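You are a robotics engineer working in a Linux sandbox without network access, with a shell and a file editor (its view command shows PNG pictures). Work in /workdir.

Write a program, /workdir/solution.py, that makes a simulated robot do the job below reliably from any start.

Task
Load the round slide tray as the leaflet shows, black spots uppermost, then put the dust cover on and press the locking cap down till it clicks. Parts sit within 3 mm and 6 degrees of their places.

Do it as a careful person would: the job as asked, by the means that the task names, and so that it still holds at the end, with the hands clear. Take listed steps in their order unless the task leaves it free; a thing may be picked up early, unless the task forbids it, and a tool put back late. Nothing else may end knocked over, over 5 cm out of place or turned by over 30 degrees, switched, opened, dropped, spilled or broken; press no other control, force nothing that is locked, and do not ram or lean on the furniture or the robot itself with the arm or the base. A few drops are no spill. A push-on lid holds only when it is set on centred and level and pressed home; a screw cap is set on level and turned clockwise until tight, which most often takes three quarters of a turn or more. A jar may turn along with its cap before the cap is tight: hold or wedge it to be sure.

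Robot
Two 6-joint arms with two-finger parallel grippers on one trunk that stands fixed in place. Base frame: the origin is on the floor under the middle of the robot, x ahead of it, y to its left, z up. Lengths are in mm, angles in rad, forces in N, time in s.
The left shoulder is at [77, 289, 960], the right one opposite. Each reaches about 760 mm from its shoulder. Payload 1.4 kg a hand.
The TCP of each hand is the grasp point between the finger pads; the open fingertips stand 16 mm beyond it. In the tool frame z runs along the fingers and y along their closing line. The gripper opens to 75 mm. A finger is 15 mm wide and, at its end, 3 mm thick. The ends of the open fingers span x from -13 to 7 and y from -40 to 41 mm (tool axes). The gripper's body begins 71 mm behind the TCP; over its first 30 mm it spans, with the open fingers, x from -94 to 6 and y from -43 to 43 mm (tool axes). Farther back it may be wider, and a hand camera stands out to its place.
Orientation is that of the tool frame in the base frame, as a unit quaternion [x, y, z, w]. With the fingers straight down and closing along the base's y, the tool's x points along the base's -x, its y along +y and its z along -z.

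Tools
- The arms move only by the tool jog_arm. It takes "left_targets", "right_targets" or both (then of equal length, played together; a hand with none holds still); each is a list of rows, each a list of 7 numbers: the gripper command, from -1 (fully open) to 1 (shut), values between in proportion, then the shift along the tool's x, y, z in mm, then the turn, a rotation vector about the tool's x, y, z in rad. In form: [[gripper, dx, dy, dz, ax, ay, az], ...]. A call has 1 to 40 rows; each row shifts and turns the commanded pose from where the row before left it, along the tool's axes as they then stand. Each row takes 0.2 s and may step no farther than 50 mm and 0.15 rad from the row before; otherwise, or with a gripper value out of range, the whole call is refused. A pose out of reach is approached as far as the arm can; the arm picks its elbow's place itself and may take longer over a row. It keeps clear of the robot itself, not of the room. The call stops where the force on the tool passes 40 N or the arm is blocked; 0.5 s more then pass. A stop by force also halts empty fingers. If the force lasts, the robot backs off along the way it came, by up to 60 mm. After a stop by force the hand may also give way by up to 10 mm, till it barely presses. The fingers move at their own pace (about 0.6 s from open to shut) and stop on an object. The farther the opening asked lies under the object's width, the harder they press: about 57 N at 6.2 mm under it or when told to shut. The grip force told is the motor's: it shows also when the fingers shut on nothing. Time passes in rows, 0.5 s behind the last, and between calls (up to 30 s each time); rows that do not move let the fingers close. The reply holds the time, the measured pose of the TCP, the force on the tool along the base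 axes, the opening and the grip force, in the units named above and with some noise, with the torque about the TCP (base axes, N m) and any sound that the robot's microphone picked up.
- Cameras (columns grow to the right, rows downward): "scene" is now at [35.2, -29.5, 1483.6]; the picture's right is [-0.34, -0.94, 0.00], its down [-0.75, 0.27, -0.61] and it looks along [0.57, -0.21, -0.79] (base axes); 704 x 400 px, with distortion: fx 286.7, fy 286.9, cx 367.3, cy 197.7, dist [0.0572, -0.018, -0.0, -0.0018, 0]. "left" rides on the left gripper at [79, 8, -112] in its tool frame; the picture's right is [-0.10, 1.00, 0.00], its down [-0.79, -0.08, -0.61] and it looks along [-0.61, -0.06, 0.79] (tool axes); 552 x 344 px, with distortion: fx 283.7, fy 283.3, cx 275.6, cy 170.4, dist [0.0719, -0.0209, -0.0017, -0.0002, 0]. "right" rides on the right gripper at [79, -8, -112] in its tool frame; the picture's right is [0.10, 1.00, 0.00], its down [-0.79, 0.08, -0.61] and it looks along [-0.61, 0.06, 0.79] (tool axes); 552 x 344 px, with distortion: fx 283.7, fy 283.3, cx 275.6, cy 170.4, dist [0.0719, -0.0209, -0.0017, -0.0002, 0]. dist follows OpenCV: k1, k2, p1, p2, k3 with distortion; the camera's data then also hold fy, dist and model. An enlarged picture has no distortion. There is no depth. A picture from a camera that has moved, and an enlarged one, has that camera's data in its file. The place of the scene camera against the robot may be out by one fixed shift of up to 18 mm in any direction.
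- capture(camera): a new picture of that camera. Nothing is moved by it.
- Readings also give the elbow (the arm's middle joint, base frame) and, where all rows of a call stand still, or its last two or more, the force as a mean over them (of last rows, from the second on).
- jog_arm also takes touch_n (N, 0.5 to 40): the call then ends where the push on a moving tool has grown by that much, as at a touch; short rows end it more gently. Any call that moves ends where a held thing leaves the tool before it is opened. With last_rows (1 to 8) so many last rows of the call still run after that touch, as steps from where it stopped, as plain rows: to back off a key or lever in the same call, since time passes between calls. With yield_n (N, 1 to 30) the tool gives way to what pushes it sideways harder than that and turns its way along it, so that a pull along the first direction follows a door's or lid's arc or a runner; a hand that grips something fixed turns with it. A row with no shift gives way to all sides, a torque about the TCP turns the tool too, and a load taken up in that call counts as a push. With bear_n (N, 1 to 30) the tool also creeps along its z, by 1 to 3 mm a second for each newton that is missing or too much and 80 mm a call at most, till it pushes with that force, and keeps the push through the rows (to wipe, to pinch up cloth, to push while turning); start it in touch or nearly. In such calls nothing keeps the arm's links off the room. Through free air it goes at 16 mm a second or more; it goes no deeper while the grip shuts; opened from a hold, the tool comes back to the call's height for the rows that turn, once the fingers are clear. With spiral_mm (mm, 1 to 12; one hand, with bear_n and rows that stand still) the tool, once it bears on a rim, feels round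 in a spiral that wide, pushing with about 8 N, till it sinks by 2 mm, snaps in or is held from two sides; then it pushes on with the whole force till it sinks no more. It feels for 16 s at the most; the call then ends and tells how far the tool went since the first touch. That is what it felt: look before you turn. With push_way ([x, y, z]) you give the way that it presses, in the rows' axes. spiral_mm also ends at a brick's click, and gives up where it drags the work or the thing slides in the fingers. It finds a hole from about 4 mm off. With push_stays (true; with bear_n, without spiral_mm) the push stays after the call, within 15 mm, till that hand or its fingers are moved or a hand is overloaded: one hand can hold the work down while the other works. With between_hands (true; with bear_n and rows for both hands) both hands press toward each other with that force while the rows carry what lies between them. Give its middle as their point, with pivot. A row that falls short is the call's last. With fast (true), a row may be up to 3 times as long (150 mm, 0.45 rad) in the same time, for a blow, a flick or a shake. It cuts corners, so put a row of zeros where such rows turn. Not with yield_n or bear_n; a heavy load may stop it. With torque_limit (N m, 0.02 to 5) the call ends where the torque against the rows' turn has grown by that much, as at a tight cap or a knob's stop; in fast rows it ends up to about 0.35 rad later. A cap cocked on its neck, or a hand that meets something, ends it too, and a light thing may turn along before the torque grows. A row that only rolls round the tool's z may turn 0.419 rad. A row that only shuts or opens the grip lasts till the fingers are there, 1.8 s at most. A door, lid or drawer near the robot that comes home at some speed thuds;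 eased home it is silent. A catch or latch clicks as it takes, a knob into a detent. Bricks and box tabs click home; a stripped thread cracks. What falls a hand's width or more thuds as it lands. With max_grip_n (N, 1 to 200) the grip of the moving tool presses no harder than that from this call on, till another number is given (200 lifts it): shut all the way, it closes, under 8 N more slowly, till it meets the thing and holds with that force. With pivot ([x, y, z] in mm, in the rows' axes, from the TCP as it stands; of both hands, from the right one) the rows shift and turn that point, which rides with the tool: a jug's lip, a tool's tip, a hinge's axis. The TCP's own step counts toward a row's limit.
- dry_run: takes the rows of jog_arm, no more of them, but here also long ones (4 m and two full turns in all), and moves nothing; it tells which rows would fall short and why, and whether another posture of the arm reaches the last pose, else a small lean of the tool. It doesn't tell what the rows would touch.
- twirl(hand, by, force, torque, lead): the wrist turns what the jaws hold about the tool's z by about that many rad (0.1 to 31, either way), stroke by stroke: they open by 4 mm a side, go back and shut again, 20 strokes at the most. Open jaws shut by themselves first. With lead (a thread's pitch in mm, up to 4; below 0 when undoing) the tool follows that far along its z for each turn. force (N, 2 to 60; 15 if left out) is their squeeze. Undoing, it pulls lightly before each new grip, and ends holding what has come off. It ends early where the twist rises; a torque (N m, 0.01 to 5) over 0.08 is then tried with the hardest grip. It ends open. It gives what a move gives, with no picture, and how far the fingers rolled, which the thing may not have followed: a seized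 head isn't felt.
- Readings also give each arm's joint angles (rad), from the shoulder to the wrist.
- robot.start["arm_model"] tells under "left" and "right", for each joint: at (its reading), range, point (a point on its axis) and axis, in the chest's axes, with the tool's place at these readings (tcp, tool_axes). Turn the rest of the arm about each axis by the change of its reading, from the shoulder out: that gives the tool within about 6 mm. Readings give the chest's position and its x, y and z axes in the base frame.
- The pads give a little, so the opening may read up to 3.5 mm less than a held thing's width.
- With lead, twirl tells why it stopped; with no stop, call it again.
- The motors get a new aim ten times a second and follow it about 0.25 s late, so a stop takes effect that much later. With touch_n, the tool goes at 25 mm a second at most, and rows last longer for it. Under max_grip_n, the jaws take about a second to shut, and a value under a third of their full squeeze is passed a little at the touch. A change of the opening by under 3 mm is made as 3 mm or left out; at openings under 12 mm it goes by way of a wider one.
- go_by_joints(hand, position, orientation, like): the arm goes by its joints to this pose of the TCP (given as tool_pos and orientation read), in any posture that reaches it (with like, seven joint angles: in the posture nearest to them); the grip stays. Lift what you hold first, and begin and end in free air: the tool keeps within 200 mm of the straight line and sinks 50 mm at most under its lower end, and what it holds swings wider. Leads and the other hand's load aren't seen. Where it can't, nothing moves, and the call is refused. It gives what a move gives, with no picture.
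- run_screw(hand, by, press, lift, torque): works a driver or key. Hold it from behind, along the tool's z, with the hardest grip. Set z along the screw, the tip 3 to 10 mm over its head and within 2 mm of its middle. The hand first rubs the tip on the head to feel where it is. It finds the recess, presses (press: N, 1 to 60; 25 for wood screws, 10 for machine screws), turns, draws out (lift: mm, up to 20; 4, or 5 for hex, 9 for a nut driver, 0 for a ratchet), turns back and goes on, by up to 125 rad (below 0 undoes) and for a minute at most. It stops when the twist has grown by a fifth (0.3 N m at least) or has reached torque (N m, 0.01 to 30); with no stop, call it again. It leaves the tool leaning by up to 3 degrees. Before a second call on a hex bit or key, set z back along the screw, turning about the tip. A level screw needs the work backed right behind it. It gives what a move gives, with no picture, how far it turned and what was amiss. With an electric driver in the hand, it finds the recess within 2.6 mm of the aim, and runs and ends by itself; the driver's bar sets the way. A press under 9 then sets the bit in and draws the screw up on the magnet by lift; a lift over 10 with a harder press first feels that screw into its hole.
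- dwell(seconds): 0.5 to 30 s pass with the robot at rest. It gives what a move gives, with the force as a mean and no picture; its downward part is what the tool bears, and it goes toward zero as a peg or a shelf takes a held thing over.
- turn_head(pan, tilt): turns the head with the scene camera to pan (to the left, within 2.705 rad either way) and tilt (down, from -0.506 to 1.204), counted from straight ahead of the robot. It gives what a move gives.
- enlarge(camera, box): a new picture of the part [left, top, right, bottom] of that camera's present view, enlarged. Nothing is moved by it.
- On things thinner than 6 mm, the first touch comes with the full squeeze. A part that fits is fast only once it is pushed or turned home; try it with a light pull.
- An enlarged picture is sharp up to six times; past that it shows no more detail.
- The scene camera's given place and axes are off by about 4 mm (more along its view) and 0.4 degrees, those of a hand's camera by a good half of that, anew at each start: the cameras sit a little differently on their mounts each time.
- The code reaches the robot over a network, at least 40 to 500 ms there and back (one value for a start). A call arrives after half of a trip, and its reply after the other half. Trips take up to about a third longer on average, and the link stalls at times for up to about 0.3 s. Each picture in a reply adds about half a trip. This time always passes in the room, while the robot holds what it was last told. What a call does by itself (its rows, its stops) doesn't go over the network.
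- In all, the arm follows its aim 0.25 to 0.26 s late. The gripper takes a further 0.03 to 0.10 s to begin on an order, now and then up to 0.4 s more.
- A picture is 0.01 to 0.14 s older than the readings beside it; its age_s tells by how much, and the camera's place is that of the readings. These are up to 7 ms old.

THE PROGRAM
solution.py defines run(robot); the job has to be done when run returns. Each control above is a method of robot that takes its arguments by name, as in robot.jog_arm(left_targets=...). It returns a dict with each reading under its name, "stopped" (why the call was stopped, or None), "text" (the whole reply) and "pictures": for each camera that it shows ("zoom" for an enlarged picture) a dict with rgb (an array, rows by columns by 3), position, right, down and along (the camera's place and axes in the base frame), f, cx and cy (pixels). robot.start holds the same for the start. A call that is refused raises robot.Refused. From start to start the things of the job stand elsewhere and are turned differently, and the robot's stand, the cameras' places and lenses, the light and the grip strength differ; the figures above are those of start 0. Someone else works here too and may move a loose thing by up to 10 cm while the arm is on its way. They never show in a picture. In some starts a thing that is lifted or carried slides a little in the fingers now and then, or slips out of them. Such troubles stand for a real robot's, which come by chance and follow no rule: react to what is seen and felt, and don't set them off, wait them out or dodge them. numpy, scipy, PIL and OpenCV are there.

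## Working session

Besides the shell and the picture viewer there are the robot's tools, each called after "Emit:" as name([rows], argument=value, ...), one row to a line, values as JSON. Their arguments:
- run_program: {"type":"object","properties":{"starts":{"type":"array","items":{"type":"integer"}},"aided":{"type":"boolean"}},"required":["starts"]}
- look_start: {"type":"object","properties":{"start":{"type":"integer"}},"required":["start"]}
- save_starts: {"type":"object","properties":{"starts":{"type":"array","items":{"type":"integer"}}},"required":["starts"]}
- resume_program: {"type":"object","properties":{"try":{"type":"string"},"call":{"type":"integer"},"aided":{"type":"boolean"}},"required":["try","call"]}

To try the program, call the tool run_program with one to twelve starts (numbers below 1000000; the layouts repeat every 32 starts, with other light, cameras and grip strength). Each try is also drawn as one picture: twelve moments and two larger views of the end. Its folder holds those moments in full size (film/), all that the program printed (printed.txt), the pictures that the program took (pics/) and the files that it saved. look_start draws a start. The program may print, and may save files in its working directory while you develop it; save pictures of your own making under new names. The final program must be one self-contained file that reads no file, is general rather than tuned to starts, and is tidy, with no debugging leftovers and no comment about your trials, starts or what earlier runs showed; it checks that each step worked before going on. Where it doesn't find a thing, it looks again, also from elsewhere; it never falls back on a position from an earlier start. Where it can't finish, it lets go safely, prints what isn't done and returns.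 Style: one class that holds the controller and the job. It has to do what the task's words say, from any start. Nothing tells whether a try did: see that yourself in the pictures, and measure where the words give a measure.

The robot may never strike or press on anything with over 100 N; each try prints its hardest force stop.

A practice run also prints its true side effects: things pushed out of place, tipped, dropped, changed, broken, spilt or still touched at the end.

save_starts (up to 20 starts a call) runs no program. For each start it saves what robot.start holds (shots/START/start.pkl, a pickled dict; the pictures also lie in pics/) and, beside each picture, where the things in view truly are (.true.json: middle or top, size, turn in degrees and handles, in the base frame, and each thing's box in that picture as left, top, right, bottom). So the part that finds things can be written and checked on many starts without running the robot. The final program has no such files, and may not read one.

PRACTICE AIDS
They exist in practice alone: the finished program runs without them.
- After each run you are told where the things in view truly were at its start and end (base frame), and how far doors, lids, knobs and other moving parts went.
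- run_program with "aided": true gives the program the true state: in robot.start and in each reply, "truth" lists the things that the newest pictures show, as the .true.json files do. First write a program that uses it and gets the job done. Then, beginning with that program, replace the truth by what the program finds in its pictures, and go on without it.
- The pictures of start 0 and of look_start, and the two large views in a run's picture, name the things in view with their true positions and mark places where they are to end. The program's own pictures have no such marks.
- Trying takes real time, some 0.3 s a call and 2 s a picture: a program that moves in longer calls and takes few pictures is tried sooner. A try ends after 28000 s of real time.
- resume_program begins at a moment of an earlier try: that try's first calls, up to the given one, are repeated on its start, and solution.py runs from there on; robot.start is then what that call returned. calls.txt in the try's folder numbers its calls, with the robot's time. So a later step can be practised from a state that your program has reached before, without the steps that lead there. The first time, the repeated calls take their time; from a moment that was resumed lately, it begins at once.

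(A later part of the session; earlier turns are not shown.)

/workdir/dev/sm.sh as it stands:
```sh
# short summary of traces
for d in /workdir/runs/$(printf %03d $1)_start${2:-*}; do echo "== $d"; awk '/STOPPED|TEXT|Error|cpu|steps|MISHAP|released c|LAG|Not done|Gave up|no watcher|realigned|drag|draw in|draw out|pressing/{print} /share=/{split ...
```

Emit:
run_program(starts=[192,256,288,230,320,326,321,335])

```text
start 192: the program ran to its end; ended at 1069 s after 599 calls; force stops 0; side effects: none; picture: runs/071_start192/film.png
truly, at the start (base frame, mm): round slide tray middle [635.0, -96.0, 784.0], turned -56.0 degrees; blue slide middle [429.0, 7.0, 771.0], turned -60.0 degrees; yellow slide middle [375.0, 101.0, 771.0], turned -60.0 degrees; red slide middle [465.0, -55.0, 771.0], turned -60.0 degrees; white slide middle [339.0, 163.0, 771.0], turned -60.0 degrees; green slide middle [393.0, 69.0, 771.0], turned -60.0 degrees; orange slide middle [447.0, -24.0, 771.0], turned -60.0 degrees; purple slide middle [357.0, 132.0, 771.0], turned -60.0 degrees; pink slide middle [411.0, 38.0, 771.0], turned -60.0 degrees; dust cover middle [799.0, -282.0, 757.0], turned 28.0 degrees; locking cap middle [533.0, -191.0, 750.0], turned 95.0 degrees; slide sorter middle [402.0, 54.0, 751.0], turned -60.0 degrees; slide leaflet middle [570.0, 330.0, 873.0], turned -51.0 degrees; front cover middle [145.0, 470.0, 756.0], turned -45.0 degrees
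truly, at the end (base frame, mm): round slide tray middle [585.0, -117.0, 790.0], turned 99.0 degrees; blue slide middle [639.0, -109.0, 772.0], turned 98.0 degrees; yellow slide middle [637.0, -138.0, 774.0], turned 69.0 degrees; red slide middle [619.0, -162.0, 776.0], turned 39.0 degrees; white slide middle [593.0, -174.0, 779.0], turned 9.0 degrees; green slide middle [563.0, -170.0, 781.0], turned -22.0 degrees; orange slide middle [539.0, -153.0, 782.0], turned -51.0 degrees; purple slide middle [527.0, -126.0, 782.0], turned -81.0 degrees; pink slide middle [531.0, -96.0, 781.0], turned -111.0 degrees; dust cover middle [694.0, -296.0, 757.0], turned 22.0 degrees; locking cap middle [521.0, -199.0, 750.0], turned 106.0 degrees; slide sorter middle [402.0, 53.0, 751.0], turned -60.0 degrees; slide leaflet middle [570.0, 330.0, 873.0], turned -51.0 degrees; type leaflet middle [998.0, -27.0, 873.0], turned 135.0 degrees

start 256: the program ran to its end; ended at 716 s after 447 calls; force stops 0; side effects: none; picture: runs/071_start256/film.png
truly, at the start (base frame, mm): round slide tray middle [635.0, -96.0, 784.0], turned -56.0 degrees; blue slide middle [429.0, 7.0, 771.0], turned -60.0 degrees; yellow slide middle [375.0, 101.0, 771.0], turned -60.0 degrees; red slide middle [465.0, -55.0, 771.0], turned -60.0 degrees; white slide middle [339.0, 163.0, 771.0], turned -60.0 degrees; green slide middle [393.0, 69.0, 771.0], turned -60.0 degrees; orange slide middle [447.0, -24.0, 771.0], turned -60.0 degrees; purple slide middle [357.0, 132.0, 771.0], turned -60.0 degrees; pink slide middle [411.0, 38.0, 771.0], turned -60.0 degrees; dust cover middle [799.0, -282.0, 757.0], turned 28.0 degrees; locking cap middle [533.0, -191.0, 750.0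], turned 95.0 degrees; slide sorter middle [402.0, 54.0, 751.0], turned -60.0 degrees; slide leaflet middle [570.0, 330.0, 873.0], turned -51.0 degrees; front cover middle [145.0, 470.0, 756.0], turned -45.0 degrees
truly, at the end (base frame, mm): round slide tray middle [676.0, -105.0, 784.0], turned 120.0 degrees; blue slide middle [725.0, -76.0, 771.0], turned 120.0 degrees; yellow slide middle [733.0, -105.0, 771.0], turned 89.0 degrees; red slide middle [725.0, -133.0, 771.0], turned 60.0 degrees; white slide middle [705.0, -154.0, 771.0], turned 30.0 degrees; green slide middle [676.0, -161.0, 771.0], turned 0.0 degrees; orange slide middle [648.0, -154.0, 771.0], turned -30.0 degrees; purple slide middle [628.0, -133.0, 771.0], turned -60.0 degrees; pink slide middle [620.0, -105.0, 771.0], turned -90.0 degrees; dust cover middle [677.0, -105.0, 799.0], turned 41.0 degrees; locking cap middle [676.0, -105.0, 827.0], turned 98.0 degrees; blue ticket pad middle [206.0, 532.0, 758.0], turned -45.0 degrees; front cover middle [145.0, 470.0, 756.0], turned -45.0 degrees; ribbed board middle [85.0, 530.0, 747.0], turned -45.0 degrees; box leaflet middle [220.0, 750.0, 873.0], turned 135.0 degrees

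start 288: the program ran to its end; ended at 1023 s after 776 calls; force stops 1, the hardest at 40 N; side effects: none; picture: runs/071_start288/film.png
truly, at the start (base frame, mm): round slide tray middle [635.0, -96.0, 784.0], turned -56.0 degrees; blue slide middle [429.0, 7.0, 771.0], turned -60.0 degrees; yellow slide middle [375.0, 101.0, 771.0], turned -60.0 degrees; red slide middle [465.0, -55.0, 771.0], turned -60.0 degrees; white slide middle [339.0, 163.0, 771.0], turned -60.0 degrees; green slide middle [393.0, 69.0, 771.0], turned -60.0 degrees; orange slide middle [447.0, -24.0, 771.0], turned -60.0 degrees; purple slide middle [357.0, 132.0, 771.0], turned -60.0 degrees; pink slide middle [411.0, 38.0, 771.0], turned -60.0 degrees; dust cover middle [799.0, -282.0, 757.0], turned 28.0 degrees; locking cap middle [533.0, -191.0, 750.0], turned 95.0 degrees; slide sorter middle [402.0, 54.0, 751.0], turned -60.0 degrees; slide leaflet middle [570.0, 330.0, 873.0], turned -51.0 degrees; front cover middle [145.0, 470.0, 756.0], turned -45.0 degrees; blue ticket pad middle [206.0, 532.0, 758.0], turned -45.0 degrees
truly, at the end (base frame, mm): round slide tray middle [618.0, -100.0, 784.0], turned 90.0 degrees; blue slide middle [674.0, -100.0, 771.0], turned 90.0 degrees; yellow slide middle [666.0, -129.0, 771.0], turned 60.0 degrees; red slide middle [645.0, -149.0, 771.0], turned 30.0 degrees; white slide middle [617.0, -157.0, 771.0], turned 0.0 degrees; green slide middle [589.0, -149.0, 771.0], turned -30.0 degrees; orange slide middle [569.0, -128.0, 771.0], turned -60.0 degrees; purple slide middle [561.0, -100.0, 771.0], turned -90.0 degrees; pink slide middle [568.0, -72.0, 771.0], turned -120.0 degrees; dust cover middle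 [618.0, -100.0, 799.0], turned 35.0 degrees; locking cap middle [549.0, -190.0, 750.0], turned 97.0 degrees; blue ticket pad middle [206.0, 532.0, 758.0], turned -45.0 degrees; front cover middle [145.0, 470.0, 756.0], turned -45.0 degrees; ribbed board middle [85.0, 530.0, 747.0], turned -45.0 degrees; box leaflet middle [220.0, 750.0, 873.0], turned 135.0 degrees

start 230: the program ran to its end; ended at 732 s after 421 calls; force stops 0; side effects: none; picture: runs/071_start230/film.png
truly, at the start (base frame, mm): round slide tray middle [620.0, -76.0, 784.0], turned -60.0 degrees; blue slide middle [453.0, 91.0, 771.0], turned -50.0 degrees; yellow slide middle [383.0, 174.0, 771.0], turned -50.0 degrees; red slide middle [499.0, 36.0, 771.0], turned -50.0 degrees; white slide middle [336.0, 229.0, 771.0], turned -50.0 degrees; green slide middle [406.0, 146.0, 771.0], turned -50.0 degrees; orange slide middle [476.0, 64.0, 771.0], turned -50.0 degrees; purple slide middle [360.0, 201.0, 771.0], turned -50.0 degrees; pink slide middle [429.0, 119.0, 771.0], turned -50.0 degrees; dust cover middle [795.0, -302.0, 757.0], turned 2.0 degrees; locking cap middle [538.0, -207.0, 750.0], turned -89.0 degrees; slide sorter middle [418.0, 133.0, 751.0], turned -50.0 degrees; slide leaflet middle [555.0, 335.0, 873.0], turned -42.0 degrees
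truly, at the end (base frame, mm): round slide tray middle [631.0, -73.0, 784.0], turned 162.0 degrees; blue slide middle [648.0, -18.0, 771.0], turned 162.0 degrees; yellow slide middle [673.0, -34.0, 771.0], turned 132.0 degrees; red slide middle [687.0, -61.0, 771.0], turned 101.0 degrees; white slide middle [684.0, -91.0, 771.0], turned 71.0 degrees; green slide middle [668.0, -115.0, 771.0], turned 42.0 degrees; orange slide middle [643.0, -128.0, 771.0], turned 12.0 degrees; purple slide middle [613.0, -126.0, 771.0], turned -18.0 degrees; pink slide middle [588.0, -111.0, 771.0], turned -48.0 degrees; dust cover middle [631.0, -72.0, 799.0], turned 23.0 degrees; locking cap middle [630.0, -73.0, 828.0], turned -85.0 degrees; blue ticket pad middle [136.0, 532.0, 758.0], turned -45.0 degrees; box leaflet middle [149.0, 750.0, 873.0], turned 135.0 degrees; ribbed board middle [14.0, 530.0, 747.0], turned -45.0 degrees; slide leaflet middle [555.0, 335.0, 873.0], turned -42.0 degrees

start 320: the program ran to its end; ended at 691 s after 392 calls; force stops 0; side effects: none; picture: runs/071_start320/film.png
truly, at the start (base frame, mm): round slide tray middle [635.0, -96.0, 784.0], turned -56.0 degrees; blue slide middle [429.0, 7.0, 771.0], turned -60.0 degrees; yellow slide middle [375.0, 101.0, 771.0], turned -60.0 degrees; red slide middle [465.0, -55.0, 771.0], turned -60.0 degrees; white slide middle [339.0, 163.0, 771.0], turned -60.0 degrees; green slide middle [393.0, 69.0, 771.0], turned -60.0 degrees; orange slide middle [447.0, -24.0, 771.0], turned -60.0 degrees; purple slide middle [357.0, 132.0, 771.0], turned -60.0 degrees; pink slide middle [411.0, 38.0, 771.0], turned -60.0 degrees; dust cover middle [799.0, -282.0, 757.0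], turned 28.0 degrees; locking cap middle [533.0, -191.0, 750.0], turned 95.0 degrees; blue ticket pad middle [206.0, 532.0, 758.0], turned -45.0 degrees; front cover middle [145.0, 470.0, 756.0], turned -45.0 degrees; slide sorter middle [402.0, 54.0, 751.0], turned -60.0 degrees; ribbed board middle [85.0, 530.0, 747.0], turned -45.0 degrees; box leaflet middle [220.0, 750.0, 873.0], turned 135.0 degrees
truly, at the end (base frame, mm): round slide tray middle [634.0, -103.0, 784.0], turned 114.0 degrees; blue slide middle [686.0, -80.0, 771.0], turned 114.0 degrees; yellow slide middle [690.0, -109.0, 771.0], turned 84.0 degrees; red slide middle [680.0, -136.0, 771.0], turned 54.0 degrees; white slide middle [657.0, -155.0, 771.0], turned 24.0 degrees; green slide middle [627.0, -160.0, 771.0], turned -6.0 degrees; orange slide middle [600.0, -150.0, 771.0], turned -36.0 degrees; purple slide middle [582.0, -126.0, 771.0], turned -66.0 degrees; pink slide middle [576.0, -97.0, 771.0], turned -96.0 degrees; dust cover middle [754.0, -284.0, 757.0], turned 21.0 degrees; locking cap middle [533.0, -191.0, 750.0], turned 95.0 degrees; blue ticket pad middle [206.0, 532.0, 758.0], turned -45.0 degrees; front cover middle [145.0, 470.0, 756.0], turned -45.0 degrees; ribbed board middle [85.0, 530.0, 747.0], turned -45.0 degrees; box leaflet middle [220.0, 750.0, 873.0], turned 135.0 degrees

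start 326: the program ran to its end; ended at 600 s after 387 calls; force stops 0; side effects: none; picture: runs/071_start326/film.png
truly, at the start (base frame, mm): round slide tray middle [620.0, -76.0, 784.0], turned -60.0 degrees; blue slide middle [453.0, 91.0, 771.0], turned -50.0 degrees; yellow slide middle [383.0, 174.0, 771.0], turned -50.0 degrees; red slide middle [499.0, 36.0, 771.0], turned -50.0 degrees; white slide middle [336.0, 229.0, 771.0], turned -50.0 degrees; green slide middle [406.0, 146.0, 771.0], turned -50.0 degrees; orange slide middle [476.0, 64.0, 771.0], turned -50.0 degrees; purple slide middle [360.0, 201.0, 771.0], turned -50.0 degrees; pink slide middle [429.0, 119.0, 771.0], turned -50.0 degrees; dust cover middle [795.0, -302.0, 757.0], turned 2.0 degrees; locking cap middle [538.0, -207.0, 750.0], turned -89.0 degrees; slide sorter middle [418.0, 133.0, 751.0], turned -50.0 degrees; slide leaflet middle [555.0, 335.0, 873.0], turned -42.0 degrees
truly, at the end (base frame, mm): round slide tray middle [620.0, -82.0, 784.0], turned 154.0 degrees; blue slide middle [645.0, -31.0, 771.0], turned 154.0 degrees; yellow slide middle [666.0, -50.0, 771.0], turned 124.0 degrees; red slide middle [677.0, -78.0, 771.0], turned 94.0 degrees; white slide middle [671.0, -107.0, 771.0], turned 64.0 degrees; green slide middle [652.0, -129.0, 771.0], turned 34.0 degrees; orange slide middle [624.0, -139.0, 771.0], turned 4.0 degrees; purple slide middle [595.0, -134.0, 771.0], turned -26.0 degrees; pink slide middle [572.0, -115.0, 771.0], turned -56.0 degrees; dust cover middle [620.0, -83.0, 799.0], turned 24.0 degrees; locking cap middle [620.0, -82.0, 827.0], turned -79.0 degrees; blue ticket pad middle [136.0, 532.0, 758.0],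 turned -45.0 degrees; box leaflet middle [149.0, 750.0, 873.0], turned 135.0 degrees; ribbed board middle [14.0, 530.0, 747.0], turned -45.0 degrees; slide leaflet middle [555.0, 335.0, 873.0], turned -42.0 degrees

start 321: the program ran to its end; ended at 696 s after 394 calls; force stops 0; side effects: none; picture: runs/071_start321/film.png
truly, at the start (base frame, mm): round slide tray middle [574.0, -101.0, 784.0], turned 41.0 degrees; blue slide middle [369.0, 0.0, 771.0], turned -66.0 degrees; yellow slide middle [325.0, 98.0, 771.0], turned -66.0 degrees; red slide middle [398.0, -66.0, 771.0], turned -66.0 degrees; white slide middle [296.0, 164.0, 771.0], turned -66.0 degrees; green slide middle [340.0, 66.0, 771.0], turned -66.0 degrees; orange slide middle [384.0, -33.0, 771.0], turned -66.0 degrees; purple slide middle [310.0, 131.0, 771.0], turned -66.0 degrees; pink slide middle [354.0, 33.0, 771.0], turned -66.0 degrees; dust cover middle [757.0, -277.0, 757.0], turned -42.0 degrees; locking cap middle [484.0, -193.0, 750.0], turned 30.0 degrees; slide sorter middle [347.0, 49.0, 751.0], turned -66.0 degrees; slide leaflet middle [534.0, 285.0, 873.0], turned -49.0 degrees
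truly, at the end (base frame, mm): round slide tray middle [572.0, -107.0, 784.0], turned 141.0 degrees; blue slide middle [607.0, -62.0, 771.0], turned 141.0 degrees; yellow slide middle [624.0, -86.0, 771.0], turned 111.0 degrees; red slide middle [628.0, -116.0, 771.0], turned 81.0 degrees; white slide middle [617.0, -142.0, 771.0], turned 51.0 degrees; green slide middle [593.0, -160.0, 771.0], turned 21.0 degrees; orange slide middle [563.0, -163.0, 771.0], turned -9.0 degrees; purple slide middle [536.0, -151.0, 771.0], turned -39.0 degrees; pink slide middle [520.0, -127.0, 771.0], turned -69.0 degrees; dust cover middle [572.0, -106.0, 799.0], turned -19.0 degrees; locking cap middle [572.0, -107.0, 827.0], turned 22.0 degrees; blue ticket pad middle [136.0, 532.0, 758.0], turned -45.0 degrees; box leaflet middle [149.0, 750.0, 873.0], turned 135.0 degrees; ribbed board middle [14.0, 530.0, 747.0], turned -45.0 degrees; slide leaflet middle [534.0, 285.0, 873.0], turned -49.0 degrees

start 335: the program ran to its end; ended at 695 s after 391 calls; force stops 0; side effects: none; picture: runs/071_start335/film.png
truly, at the start (base frame, mm): round slide tray middle [430.0, -194.0, 784.0], turned -112.0 degrees; blue slide middle [519.0, 61.0, 771.0], turned -153.0 degrees; yellow slide middle [615.0, 111.0, 771.0], turned -153.0 degrees; red slide middle [455.0, 28.0, 771.0], turned -153.0 degrees; white slide middle [678.0, 144.0, 771.0], turned -153.0 degrees; green slide middle [583.0, 95.0, 771.0], turned -153.0 degrees; orange slide middle [487.0, 45.0, 771.0], turned -153.0 degrees; purple slide middle [646.0, 128.0, 771.0], turned -153.0 degrees; pink slide middle [551.0, 78.0, 771.0], turned -153.0 degrees; dust cover middle [184.0, -435.0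, 757.0], turned -61.0 degrees; locking cap middle [249.0, -286.0, 750.0], turned 90.0 degrees; slide sorter middle [567.0, 86.0, 751.0], turned -153.0 degrees
truly, at the end (base frame, mm): round slide tray middle [423.0, -192.0, 784.0], turned 67.0 degrees; blue slide middle [475.0, -214.0, 771.0], turned 67.0 degrees; yellow slide middle [456.0, -237.0, 771.0], turned 37.0 degrees; red slide middle [429.0, -248.0, 771.0], turned 7.0 degrees; white slide middle [400.0, -244.0, 771.0], turned -23.0 degrees; green slide middle [377.0, -226.0, 771.0], turned -53.0 degrees; orange slide middle [367.0, -198.0, 771.0], turned -83.0 degrees; purple slide middle [370.0, -170.0, 771.0], turned -113.0 degrees; pink slide middle [389.0, -146.0, 771.0], turned -143.0 degrees; dust cover middle [423.0, -191.0, 799.0], turned -9.0 degrees; locking cap middle [423.0, -192.0, 827.0], turned 43.0 degrees; type leaflet middle [468.0, -503.0, 873.0], turned 45.0 degrees
```

```bash
cd /workdir; sed -i 's/|drag|/|drag|draw in|draw out|/' dev/sm.sh; sh dev/sm.sh 71 | cut -c1-150
```

```text
== /workdir/runs/071_start192
[238] t=412.7 realigned right 1.61
[313] t=542.5 draw in right 743.48 52.0 [-80.   -2.3   0. ]
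[328] t=579.2 drag right cover 50.0 [ 4.   0.1 29. ] 678.27 [-47.9 -14.3  -0. ]
[357] t=629.8 realigned right 12.18
[367] t=645.5 entered 13 [0. 0.] [ 1.4 -0.2  9.7]
[373] t=652.6 MISHAP the cover did not go into its place
[379] t=659.9 realigned right 13.37
#103 right cover n=13 share=0.22 [-1.3 -1.9 -1. ] [-0.7  0.3 -0. ]
#104 left cover n=8 share=0.10 [ 1.2  1.2 -0.9] [0.3 1.1 0. ]
#105 right cover n=12 share=0.20 [-0.2 -2.   3.3] [-1.2 -1.9  0. ]
[387] t=669.5 entered 13 [0. 0.] [ 2.  -1.6  8.9]
[393] t=676.3 MISHAP the cover did not go into its place
[399] t=683.6 realigned right 10.8
#110 right tray n=23 share=0.53 [-23.8  -2.4   0.1] [-0.   0.  -1.6]
#110 right cover n=13 share=0.21 [-0.8  2.6  2.5] [ 0.9 -0.7 -0. ]
#111 left tray n=63 share=0.43 [-22.3  -9.7  -0.1] [-0.1  0.2  2.4]
#112 right tray n=44 share=0.46 [-15.8   1.8  -0.6] [-0.1  0.1  3.1]
[404] t=687.5 MISHAP the tray is not where it was
[430] t=747.3 realigned right 6.3
#131 right cover n=13 share=0.21 [-2.7 -1.4 -1.4] [-0.7  2.4 -0. ]
#132 left tray n=68 share=0.47 [-7.1 -4.8 -0. ] [-0.   0.3 -1.5]
#133 right tray n=43 share=0.44 [-2.6  8.1  0.3] [-0.   0.1 -1.2]
[436] t=756.8 MISHAP the tray is not where it was
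[450] t=789.2 realigned right 7.39
#142 right cover n=13 share=0.21 [-2.3 -1.4 -1.3] [-0.1  1.5 -0. ]
#143 left tray n=69 share=0.47 [-6.5 -7.7 -0.3] [ 0.   0.3 -1.3]
#144 right tray n=36 share=0.35 [-1.6  0.1  0.2] [ 0.1 -0.1 -0.8]
[456] t=798.7 MISHAP the tray is not where it was
[474] t=841.4 realigned right 8.38
#156 right cover n=13 share=0.21 [-1.1  1.9  2.4] [ 1.6  0.3 -0. ]
#157 left tray n=76 share=0.52 [ -9.6 -11.2  -0.5] [ 0.1  0.  -1.9]
#157 left cover n=9 share=0.11 [-4.4  0.6 -2.1] [-0.4  2.2 -0.1]
#158 right tray n=44 share=0.44 [ 4.2 14.1 -0.9] [-0.   0.2  0.5]
[480] t=850.9 MISHAP the tray is not where it was
#199 left tray n=85 share=0.54 [ 4.6  0.1 -1.4] [-0.1  0.2  0.3]
[533] t=943.9 realigned right 6.21
#200 right tray n=26 share=0.53 [-11.5   8.3   0.3] [-0.   0.1 -3.6]
#200 right cover n=12 share=0.20 [-3.1  2.9  0.1] [0.7 0.6 0. ]
#201 left tray n=63 share=0.48 [-2.5  2.6  0. ] [0.1 0.3 3. ]
#202 right tray n=30 share=0.34 [-14.3  11.3  -0.8] [ 0.   0.  -2.7]
[539] t=950.2 MISHAP the tray is not where it was
[566] t=1013.3 realigned right 7.66
#222 right cover n=13 share=0.22 [-2.2 -1.7 -1.1] [0.1 0.8 0. ]
#223 left tray n=65 share=0.45 [-6.2 -5.1 -0.3] [-0.   0.3 -0.9]
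#224 right tray n=35 share=0.36 [-1.1  7.  -0.8] [-0.1  0.2 -1.6]
[572] t=1022.8 MISHAP the tray is not where it was
[575] t=1022.8 MISHAP GAVE UP too many mishaps
Gave up: too many mishaps.
#232 left cover n=34 share=0.40 [ 0.5 -0.7 -0.1] [-0.1  0.   0. ]
[591] t=1055.5 released cover [ 5.3 -0.9  0.   0.   0.  -0.1]
Not done: putting the cover on, locking the cap.
cpu 155.876075273 clock 1067.5 calls 599 pics 236
== /workdir/runs/071_start230
[211] t=361.2 steps 11
[314] t=537.6 draw in right 736.23 52.0 [-110.     1.1    0. ]
[328] t=573.4 drag right cover 55.0 [ 4. -0. 29.] 686.54 [-110.     0.6   -0. ]
[357] t=624.1 realigned right 6.67
#96 right cover n=23 share=0.37 [ 0.  -0.1 -1.2] [-0.3 -0.1 -0. ]
#98 right cover n=28 share=0.44 [-0.4 -0.1 -0.3] [-0.   0.2 -0. ]
[367] t=639.5 entered 13 [0. 0.] [ 2.   0.1 11.1]
[379] t=654.7 released cover [ 0.3  0.6 -0.   0.   0.  -0. ]
[401] t=696.3 entered 13 [0. 0.] [ 1.6 -0.3  9.9]
   TEXT 413 heard: pop
[417] t=716.7 released cap [-0.3  0.1  0.8  0.1 -0.1 -0. ]
cpu 34.008531085 clock 732.2 calls 421 pics 110
== /workdir/runs/071_start256
[22] t=49.4 MISHAP the tray was moved
[28] t=51.2 steps 7
[314] t=486.8 draw in right 744.19 52.0 [-42.6 -26.1   0. ]
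[330] t=520.4 drag right tray 50.0 [ 0.  0. 75.] 609.0 [17.5 30.3  0. ]
[347] t=548.4 drag right tray 50.0 [ 0.  0. 75.] 631.52 [ 0. 35.  0.]
[361] t=570.1 draw in right 713.9 52.0 [-80.   -0.3   0. ]
[385] t=618.5 realigned right 11.21
#114 right cover n=31 share=0.48 [ 1.5  0.3 -2.1] [ 1.  -0.2 -0. ]
#116 right cover n=35 share=0.54 [-0.3  0.5  0.1] [0.2 0.4 0. ]
[394] t=631.1 entered 13 [0. 0.] [0.7 0.5 9.3]
[395] t=632.7 entered 28 [0. 0.] [1.1 0.4 8.6]
#118 right cover n=34 share=0.52 [ 0.  -0.2 -0.1] [-0.   0.1  0. ]
[406] t=644.0 released cover [ 0.6 -0.2 -0.3 -0.   0.  -0. ]
[428] t=683.8 entered 13 [0. 0.] [1.3 0.1 8.9]
[429] t=685.6 entered 28 [0. 0.] [ 2.  -0.2  7.2]
[443] t=701.4 released cap [-0.1 -0.  -0.5  0.   0.3  0. ]
cpu 40.653141473 clock 715.8 calls 447 pics 128
== /workdir/runs/071_start288
[107] t=162.9 entered 13 [0. 0.] [ 1.2  2.2 10.2]
[108] t=164.5 entered 28 [0. 0.] [1.7 3.1 9.8]
[139] t=208.5 steps 11
[326] t=483.9 draw in right 751.21 52.0 [-109.9   -3.6    0. ]
[351] t=531.6 realigned right 12.68
#93 right cover n=30 share=0.48 [ 0.6  0.1 -1.4] [-0.4 -1.2  0. ]
[367] t=550.2 released cover [ 0.5  0.  -0.2  0.1 -0.   0. ]
[389] t=586.1 entered 13 [0. 0.] [ 1.5 -0.1 10.4]
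[404] t=605.8 MISHAP the cap did not click
[410] t=610.4 realigned right 7.21
#108 right cap n=27 share=0.52 [0.7 0.6 0.1] [ 1.2 -0.7  0. ]
#109 left cap n=12 share=0.39 [ 1.4 -1.2  2.2] [-0.3  0.1  0. ]
#110 right cap n=27 share=0.52 [0.3 1.1 0.1] [ 1.5 -1.1 -0. ]
[418] t=617.7 entered 13 [0. 0.] [4.3 0.5 7.4]
[433] t=636.7 MISHAP the cap did not click
#116 left cap n=10 share=0.19 [ 1.4 -5.3  0.2] [-0. -0. -0.]
[445] t=651.0 released cap [14.  -1.6  0.   0.   0.   0. ]
[445] t=651.0 MISHAP the right arm can't take the cap to the tray
[475] t=692.9 entered 13 [0. 0.] [ 4.9  0.2 13.6]
[479] t=698.5 entered 13 [-1.5 -0.1] [ 4.3 -0.2 13.1]
[487] t=706.4 entered 13 [-1.5  0. ] [ 4.4  0.  13.3]
[493] t=714.0 entered 13 [-1.5  0. ] [ 6.8  0.8 12.8]
[502] t=722.8 entered 13 [-1.5 -0.3] [ 5.7  1.2 12.8]
[507] t=729.4 entered 13 [-1.5 -0.7] [ 6.4  0.5 12.7]
[516] t=738.4 entered 13 [-1.5 -0.9] [ 4.7 -0.7 12.6]
[520] t=744.1 entered 13 [-1.5 -0.5] [ 5.9 -0.6 12.5]
[521] t=745.8 MISHAP the cap is held up over its place
[534] t=756.5 entered 13 [0. 0.] [ 7.6  0.1 13.2]
[538] t=762.1 entered 13 [-1.5 -0.1] [ 6.2 -0.  12.4]
[546] t=770.1 entered 13 [-1.5 -0. ] [ 5.4  0.1 12.9]
[552] t=777.7 entered 13 [-1.5 -0.1] [ 5.2  0.6 12.8]
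[560] t=785.9 entered 13 [-1.5 -0.3] [ 5.5 -0.1 12.9]
[564] t=791.5 entered 13 [-1.5 -0.2] [ 5.3  0.3 12.8]
[572] t=799.4 entered 13 [-1.5 -0.3] [ 4.8  0.1 12.9]
[576] t=805.0 entered 13 [-1.5 -0.3] [ 4.5  0.3 12.8]
[577] t=806.8 MISHAP the cap is held up over its place
[590] t=817.3 entered 13 [0. 0.] [ 7.8 -0.1 12.8]
[594] t=823.0 entered 13 [-1.5  0.1] [ 5.  -0.1 12.6]
[603] t=831.8 entered 13 [-1.5  0.1] [ 5.9 -0.1 12.9]
[609] t=839.4 entered 13 [-1.5  0.1] [ 6.1  0.4 12.8]
[618] t=848.2 entered 13 [-1.5 -0. ] [ 4.8 -0.1 12.7]
[622] t=853.8 entered 13 [-1.5  0. ] [ 5.7  0.1 12.9]
[630] t=861.8 entered 13 [-1.5 -0. ] [ 5.2  0.9 13.1]
[635] t=868.5 entered 13 [-1.5 -0.4] [ 5.7  0.2 12.5]
[636] t=870.3 MISHAP the cap is held up over its place
[649] t=880.8 entered 13 [0. 0.] [ 6.8  0.2 13.2]
[662] t=895.3 entered 13 [-1.5 -0.2] [ 5.2 -0.1 13.3]
[666] t=901.0 entered 13 [-1.5 -0.1] [ 5.   0.7 12.6]
[678] t=914.8 entered 13 [-1.5 -0.2] [ 3.5  0.2 12.6]
[691] t=929.3 entered 13 [-1.5 -0.1] [ 5.1  0.2 12.8]
[692] t=931.1 MISHAP the cap is held up over its place
[705] t=941.8 entered 13 [0. 0.] [ 6.4  1.3 13.2]
[710] t=948.4 entered 13 [-1.5 -0.5] [ 6.3 -0.1 12.9]
[718] t=956.3 entered 13 [-1.5 -0.4] [ 4.6 -0.7 13.4]
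[722] t=962.0 entered 13 [-1.5 -0.1] [ 4.8  0.3 12.9]
[731] t=970.9 entered 13 [-1.5 -0.2] [ 5.  -0.1 12.8]
[735] t=976.5 entered 13 [-1.5 -0.1] [ 5.4 -0.2 12.8]
[744] t=985.5 entered 13 [-1.5 -0.1] [ 3.7  0.5 13.3]
[748] t=991.1 entered 13 [-1.5 -0.2] [ 5.5 -0.1 12.6]
[749] t=992.9 MISHAP the cap is held up over its place
[752] t=992.9 MISHAP GAVE UP too many mishaps
Gave up: too many mishaps.
   TEXT 767 stops so far: 1, the hardest at 40 N
   TEXT 767 stopped in row 1 (right hand): the force on the tool passed its limit at 40 N (the readings are from after the stop); the commanded pose i
[767] STOPPED stopped in row 1 (right hand): the force on the tool passed its limit at 40 N (the readings are from after the stop); the commanded pose
[767] t=1013.3 MISHAP the right arm was stopped: stopped in row 1 (right hand): the force on the tool passed its limit at 40 N (the readings are from 
   TEXT 771 stops so far: 1, the hardest at 40 N
   TEXT 772 stops so far: 1, the hardest at 40 N
   TEXT 773 stops so far: 1, the hardest at 40 N
   TEXT 774 stops so far: 1, the hardest at 40 N
Not done: locking the cap.
cpu 49.631052554 clock 1022.5 calls 776 pics 190
== /workdir/runs/071_start320
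[56] t=106.3 entered 13 [0. 0.] [0.7 0.5 9.5]
[256] t=466.9 steps 11
[311] t=572.1 draw in right 746.92 52.0 [-80.   -2.4   0. ]
[325] t=608.9 drag right cover 50.0 [ 4.   0.1 29. ] 680.52 [-47.9 -14.4  -0. ]
   TEXT 346 right hand out of reach, approached as far as the arm can: row 7 (row 7: the arm is stretched; short by 11.0 mm and 0.0 rad)
[346] STOPPED None
   TEXT 347 right hand out of reach, approached as far as the arm can: row 1 (row 1: the arm is stretched; short by 7.0 mm and 0.0 rad)
[347] STOPPED None
[347] t=650.8 MISHAP the right arm fell short
   TEXT 352 right hand out of reach, approached as far as the arm can: row 2 (row 2: the arm is stretched; short by 12.0 mm and 0.0 rad)
[352] STOPPED None
[352] t=655.0 MISHAP the right arm fell short
   TEXT 357 right hand out of reach, approached as far as the arm can: row 3 (row 3: the arm is stretched; short by 15.0 mm and 0.0 rad)
[357] STOPPED None
[357] t=659.2 MISHAP the right arm fell short
   TEXT 362 right hand out of reach, approached as far as the arm can: row 3 (row 3: the arm is stretched; short by 15.0 mm and 0.0 rad)
[362] STOPPED None
[362] t=663.5 MISHAP the right arm fell short
   TEXT 367 right hand out of reach, approached as far as the arm can: row 3 (row 3: the arm is stretched; short by 15.0 mm and 0.0 rad)
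[367] STOPPED None
[367] t=667.7 MISHAP the right arm fell short
   TEXT 372 right hand out of reach, approached as far as the arm can: row 2 (row 2: the arm is stretched; short by 12.0 mm and 0.0 rad)
[372] STOPPED None
[372] t=671.7 MISHAP the right arm fell short
   TEXT 377 right hand out of reach, approached as far as the arm can: row 2 (row 2: the arm is stretched; short by 11.0 mm and 0.0 rad)
[377] STOPPED None
[377] t=675.6 MISHAP the right arm fell short
   TEXT 382 right hand out of reach, approached as far as the arm can: row 2 (row 2: the arm is stretched; short by 11.0 mm and 0.0 rad)
[382] STOPPED None
[382] t=679.8 MISHAP the right arm fell short
[385] t=679.8 MISHAP GAVE UP too many mishaps
Gave up: too many mishaps.
Not done: putting the cover on, locking the cap.
cpu 31.221653292 clock 688.9 calls 392 pics 126
== /workdir/runs/071_start321
[317] t=557.5 drag right cover 55.0 [ 4.   0.1 29. ] 691.81 [-105.2  -32.2   -0. ]
[345] t=609.1 realigned right 9.53
#92 right cover n=27 share=0.48 [ 0.4 -0.2 -0.1] [-0.1  0.  -0. ]
#94 right cover n=28 share=0.50 [ 0.1 -0.3  0.6] [-0.1  0.2 -0. ]
[361] t=632.2 released cover [ 0.1  0.4 -0.2 -0.1  0.1 -0. ]
[392] t=683.6 released cap [ 0.  -0.  -0.6  0.1  0.   0. ]
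cpu 30.634044679000002 clock 695.8 calls 394 pics 106
== /workdir/runs/071_start326
[153] t=236.1 entered 13 [0. 0.] [0.6 0.8 8.9]
[314] t=477.9 draw in right 742.74 52.0 [-110.     0.9    0. ]
[338] t=525.3 realigned right 12.5
#93 right cover n=15 share=0.24 [ 0.1  0.  -1.8] [-0.1  0.1 -0. ]
#95 right cover n=28 share=0.44 [ 0.2 -0.4 -1.3] [ 0.2 -0.3 -0. ]
#97 right cover n=30 share=0.46 [-0.2 -0.7 -0.1] [ 0.2  0.2 -0. ]
[354] t=544.0 released cover [-0.  -0.1 -0.3 -0.  -0.   0. ]
[385] t=588.9 released cap [ 0.  -0.2 -0.5  0.1  0.1 -0. ]
cpu 35.347635577999995 clock 600.1 calls 387 pics 107
== /workdir/runs/071_start335
#43 left rack n=25 share=0.49 [-0.5 -0.3 -1.2] [-0.1  0.2 -0.4]
[137] t=247.1 MISHAP the rack is not where it was
[166] t=299.0 entered 13 [0. 0.] [ 0.8 -1.4 10.9]
[228] t=402.5 entered 13 [0. 0.] [ 1.2  1.9 11.6]
[316] t=554.8 draw out right [34.6 20.   0. ]
[359] t=633.1 released cover [ 0.6  0.4 -0.  -0.2  0.2 -0. ]
[389] t=683.8 released cap [-0.   0.  -0.7  0.2  0.  -0. ]
cpu 28.806974266999998 clock 695.1 calls 391 pics 110
```

```bash
cd /workdir; ls; ls dev | head -100; ls runs | tail -20
```

```text
dev
pics
runs
shots
solution.py
start0
__pycache__
bak7
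base.py
build.sh
cal5.pkl
data.py
e1.py
e2.py
e3.py
e4.py
ed10.py
ed11.py
ed12.py
ed8.py
ed9.py
ed_tidy.py
final.py
final_a.py
final_v1.py
full.py
gen.py
gen2.py
h1.py
h2.py
h3.py
h4.py
h5.py
h6.py
kin.py
mont.py
mp.py
old
p1_geom.bak9
p1_geom.py
p2_models.py
p3_arm.py
p4_ctrl.bak10
p4_ctrl.bak9
p4_ctrl.py
p5_job.bak10
p5_job.bak9
p5_job.py
redo.py
reg.py
reg2.py
regs.py
sag.pkl
show.py
sm.sh
sol.py
sol_v1.py
sub.py
t1.py
t10.py
t11.py
t12.py
t13.py
t14.py
t15.py
t16.py
t17.py
t18.py
t19.py
t2.py
t20.py
t21.py
t22.py
t23.py
t24.py
t25.py
t26.py
t27.py
t28.py
t29.py
t3.py
t30.py
t31.py
t32.py
t33.py
t34.py
t35.py
t36.py
t37.py
t38.py
t39.py
t4.py
t40.py
t41.py
t42.py
t43.py
t5.py
t50.py
t51.py
t52.py
t53.py
t6.py
t7.py
t8.py
t9.py
unused.py
066_start987654
067_start987654
068_start987654
069_start987654
070_start192
070_start198
070_start224
070_start230
070_start288
070_start294
070_start33
070_start987654
071_start192
071_start230
071_start256
071_start288
071_start320
071_start321
071_start326
071_start335
```

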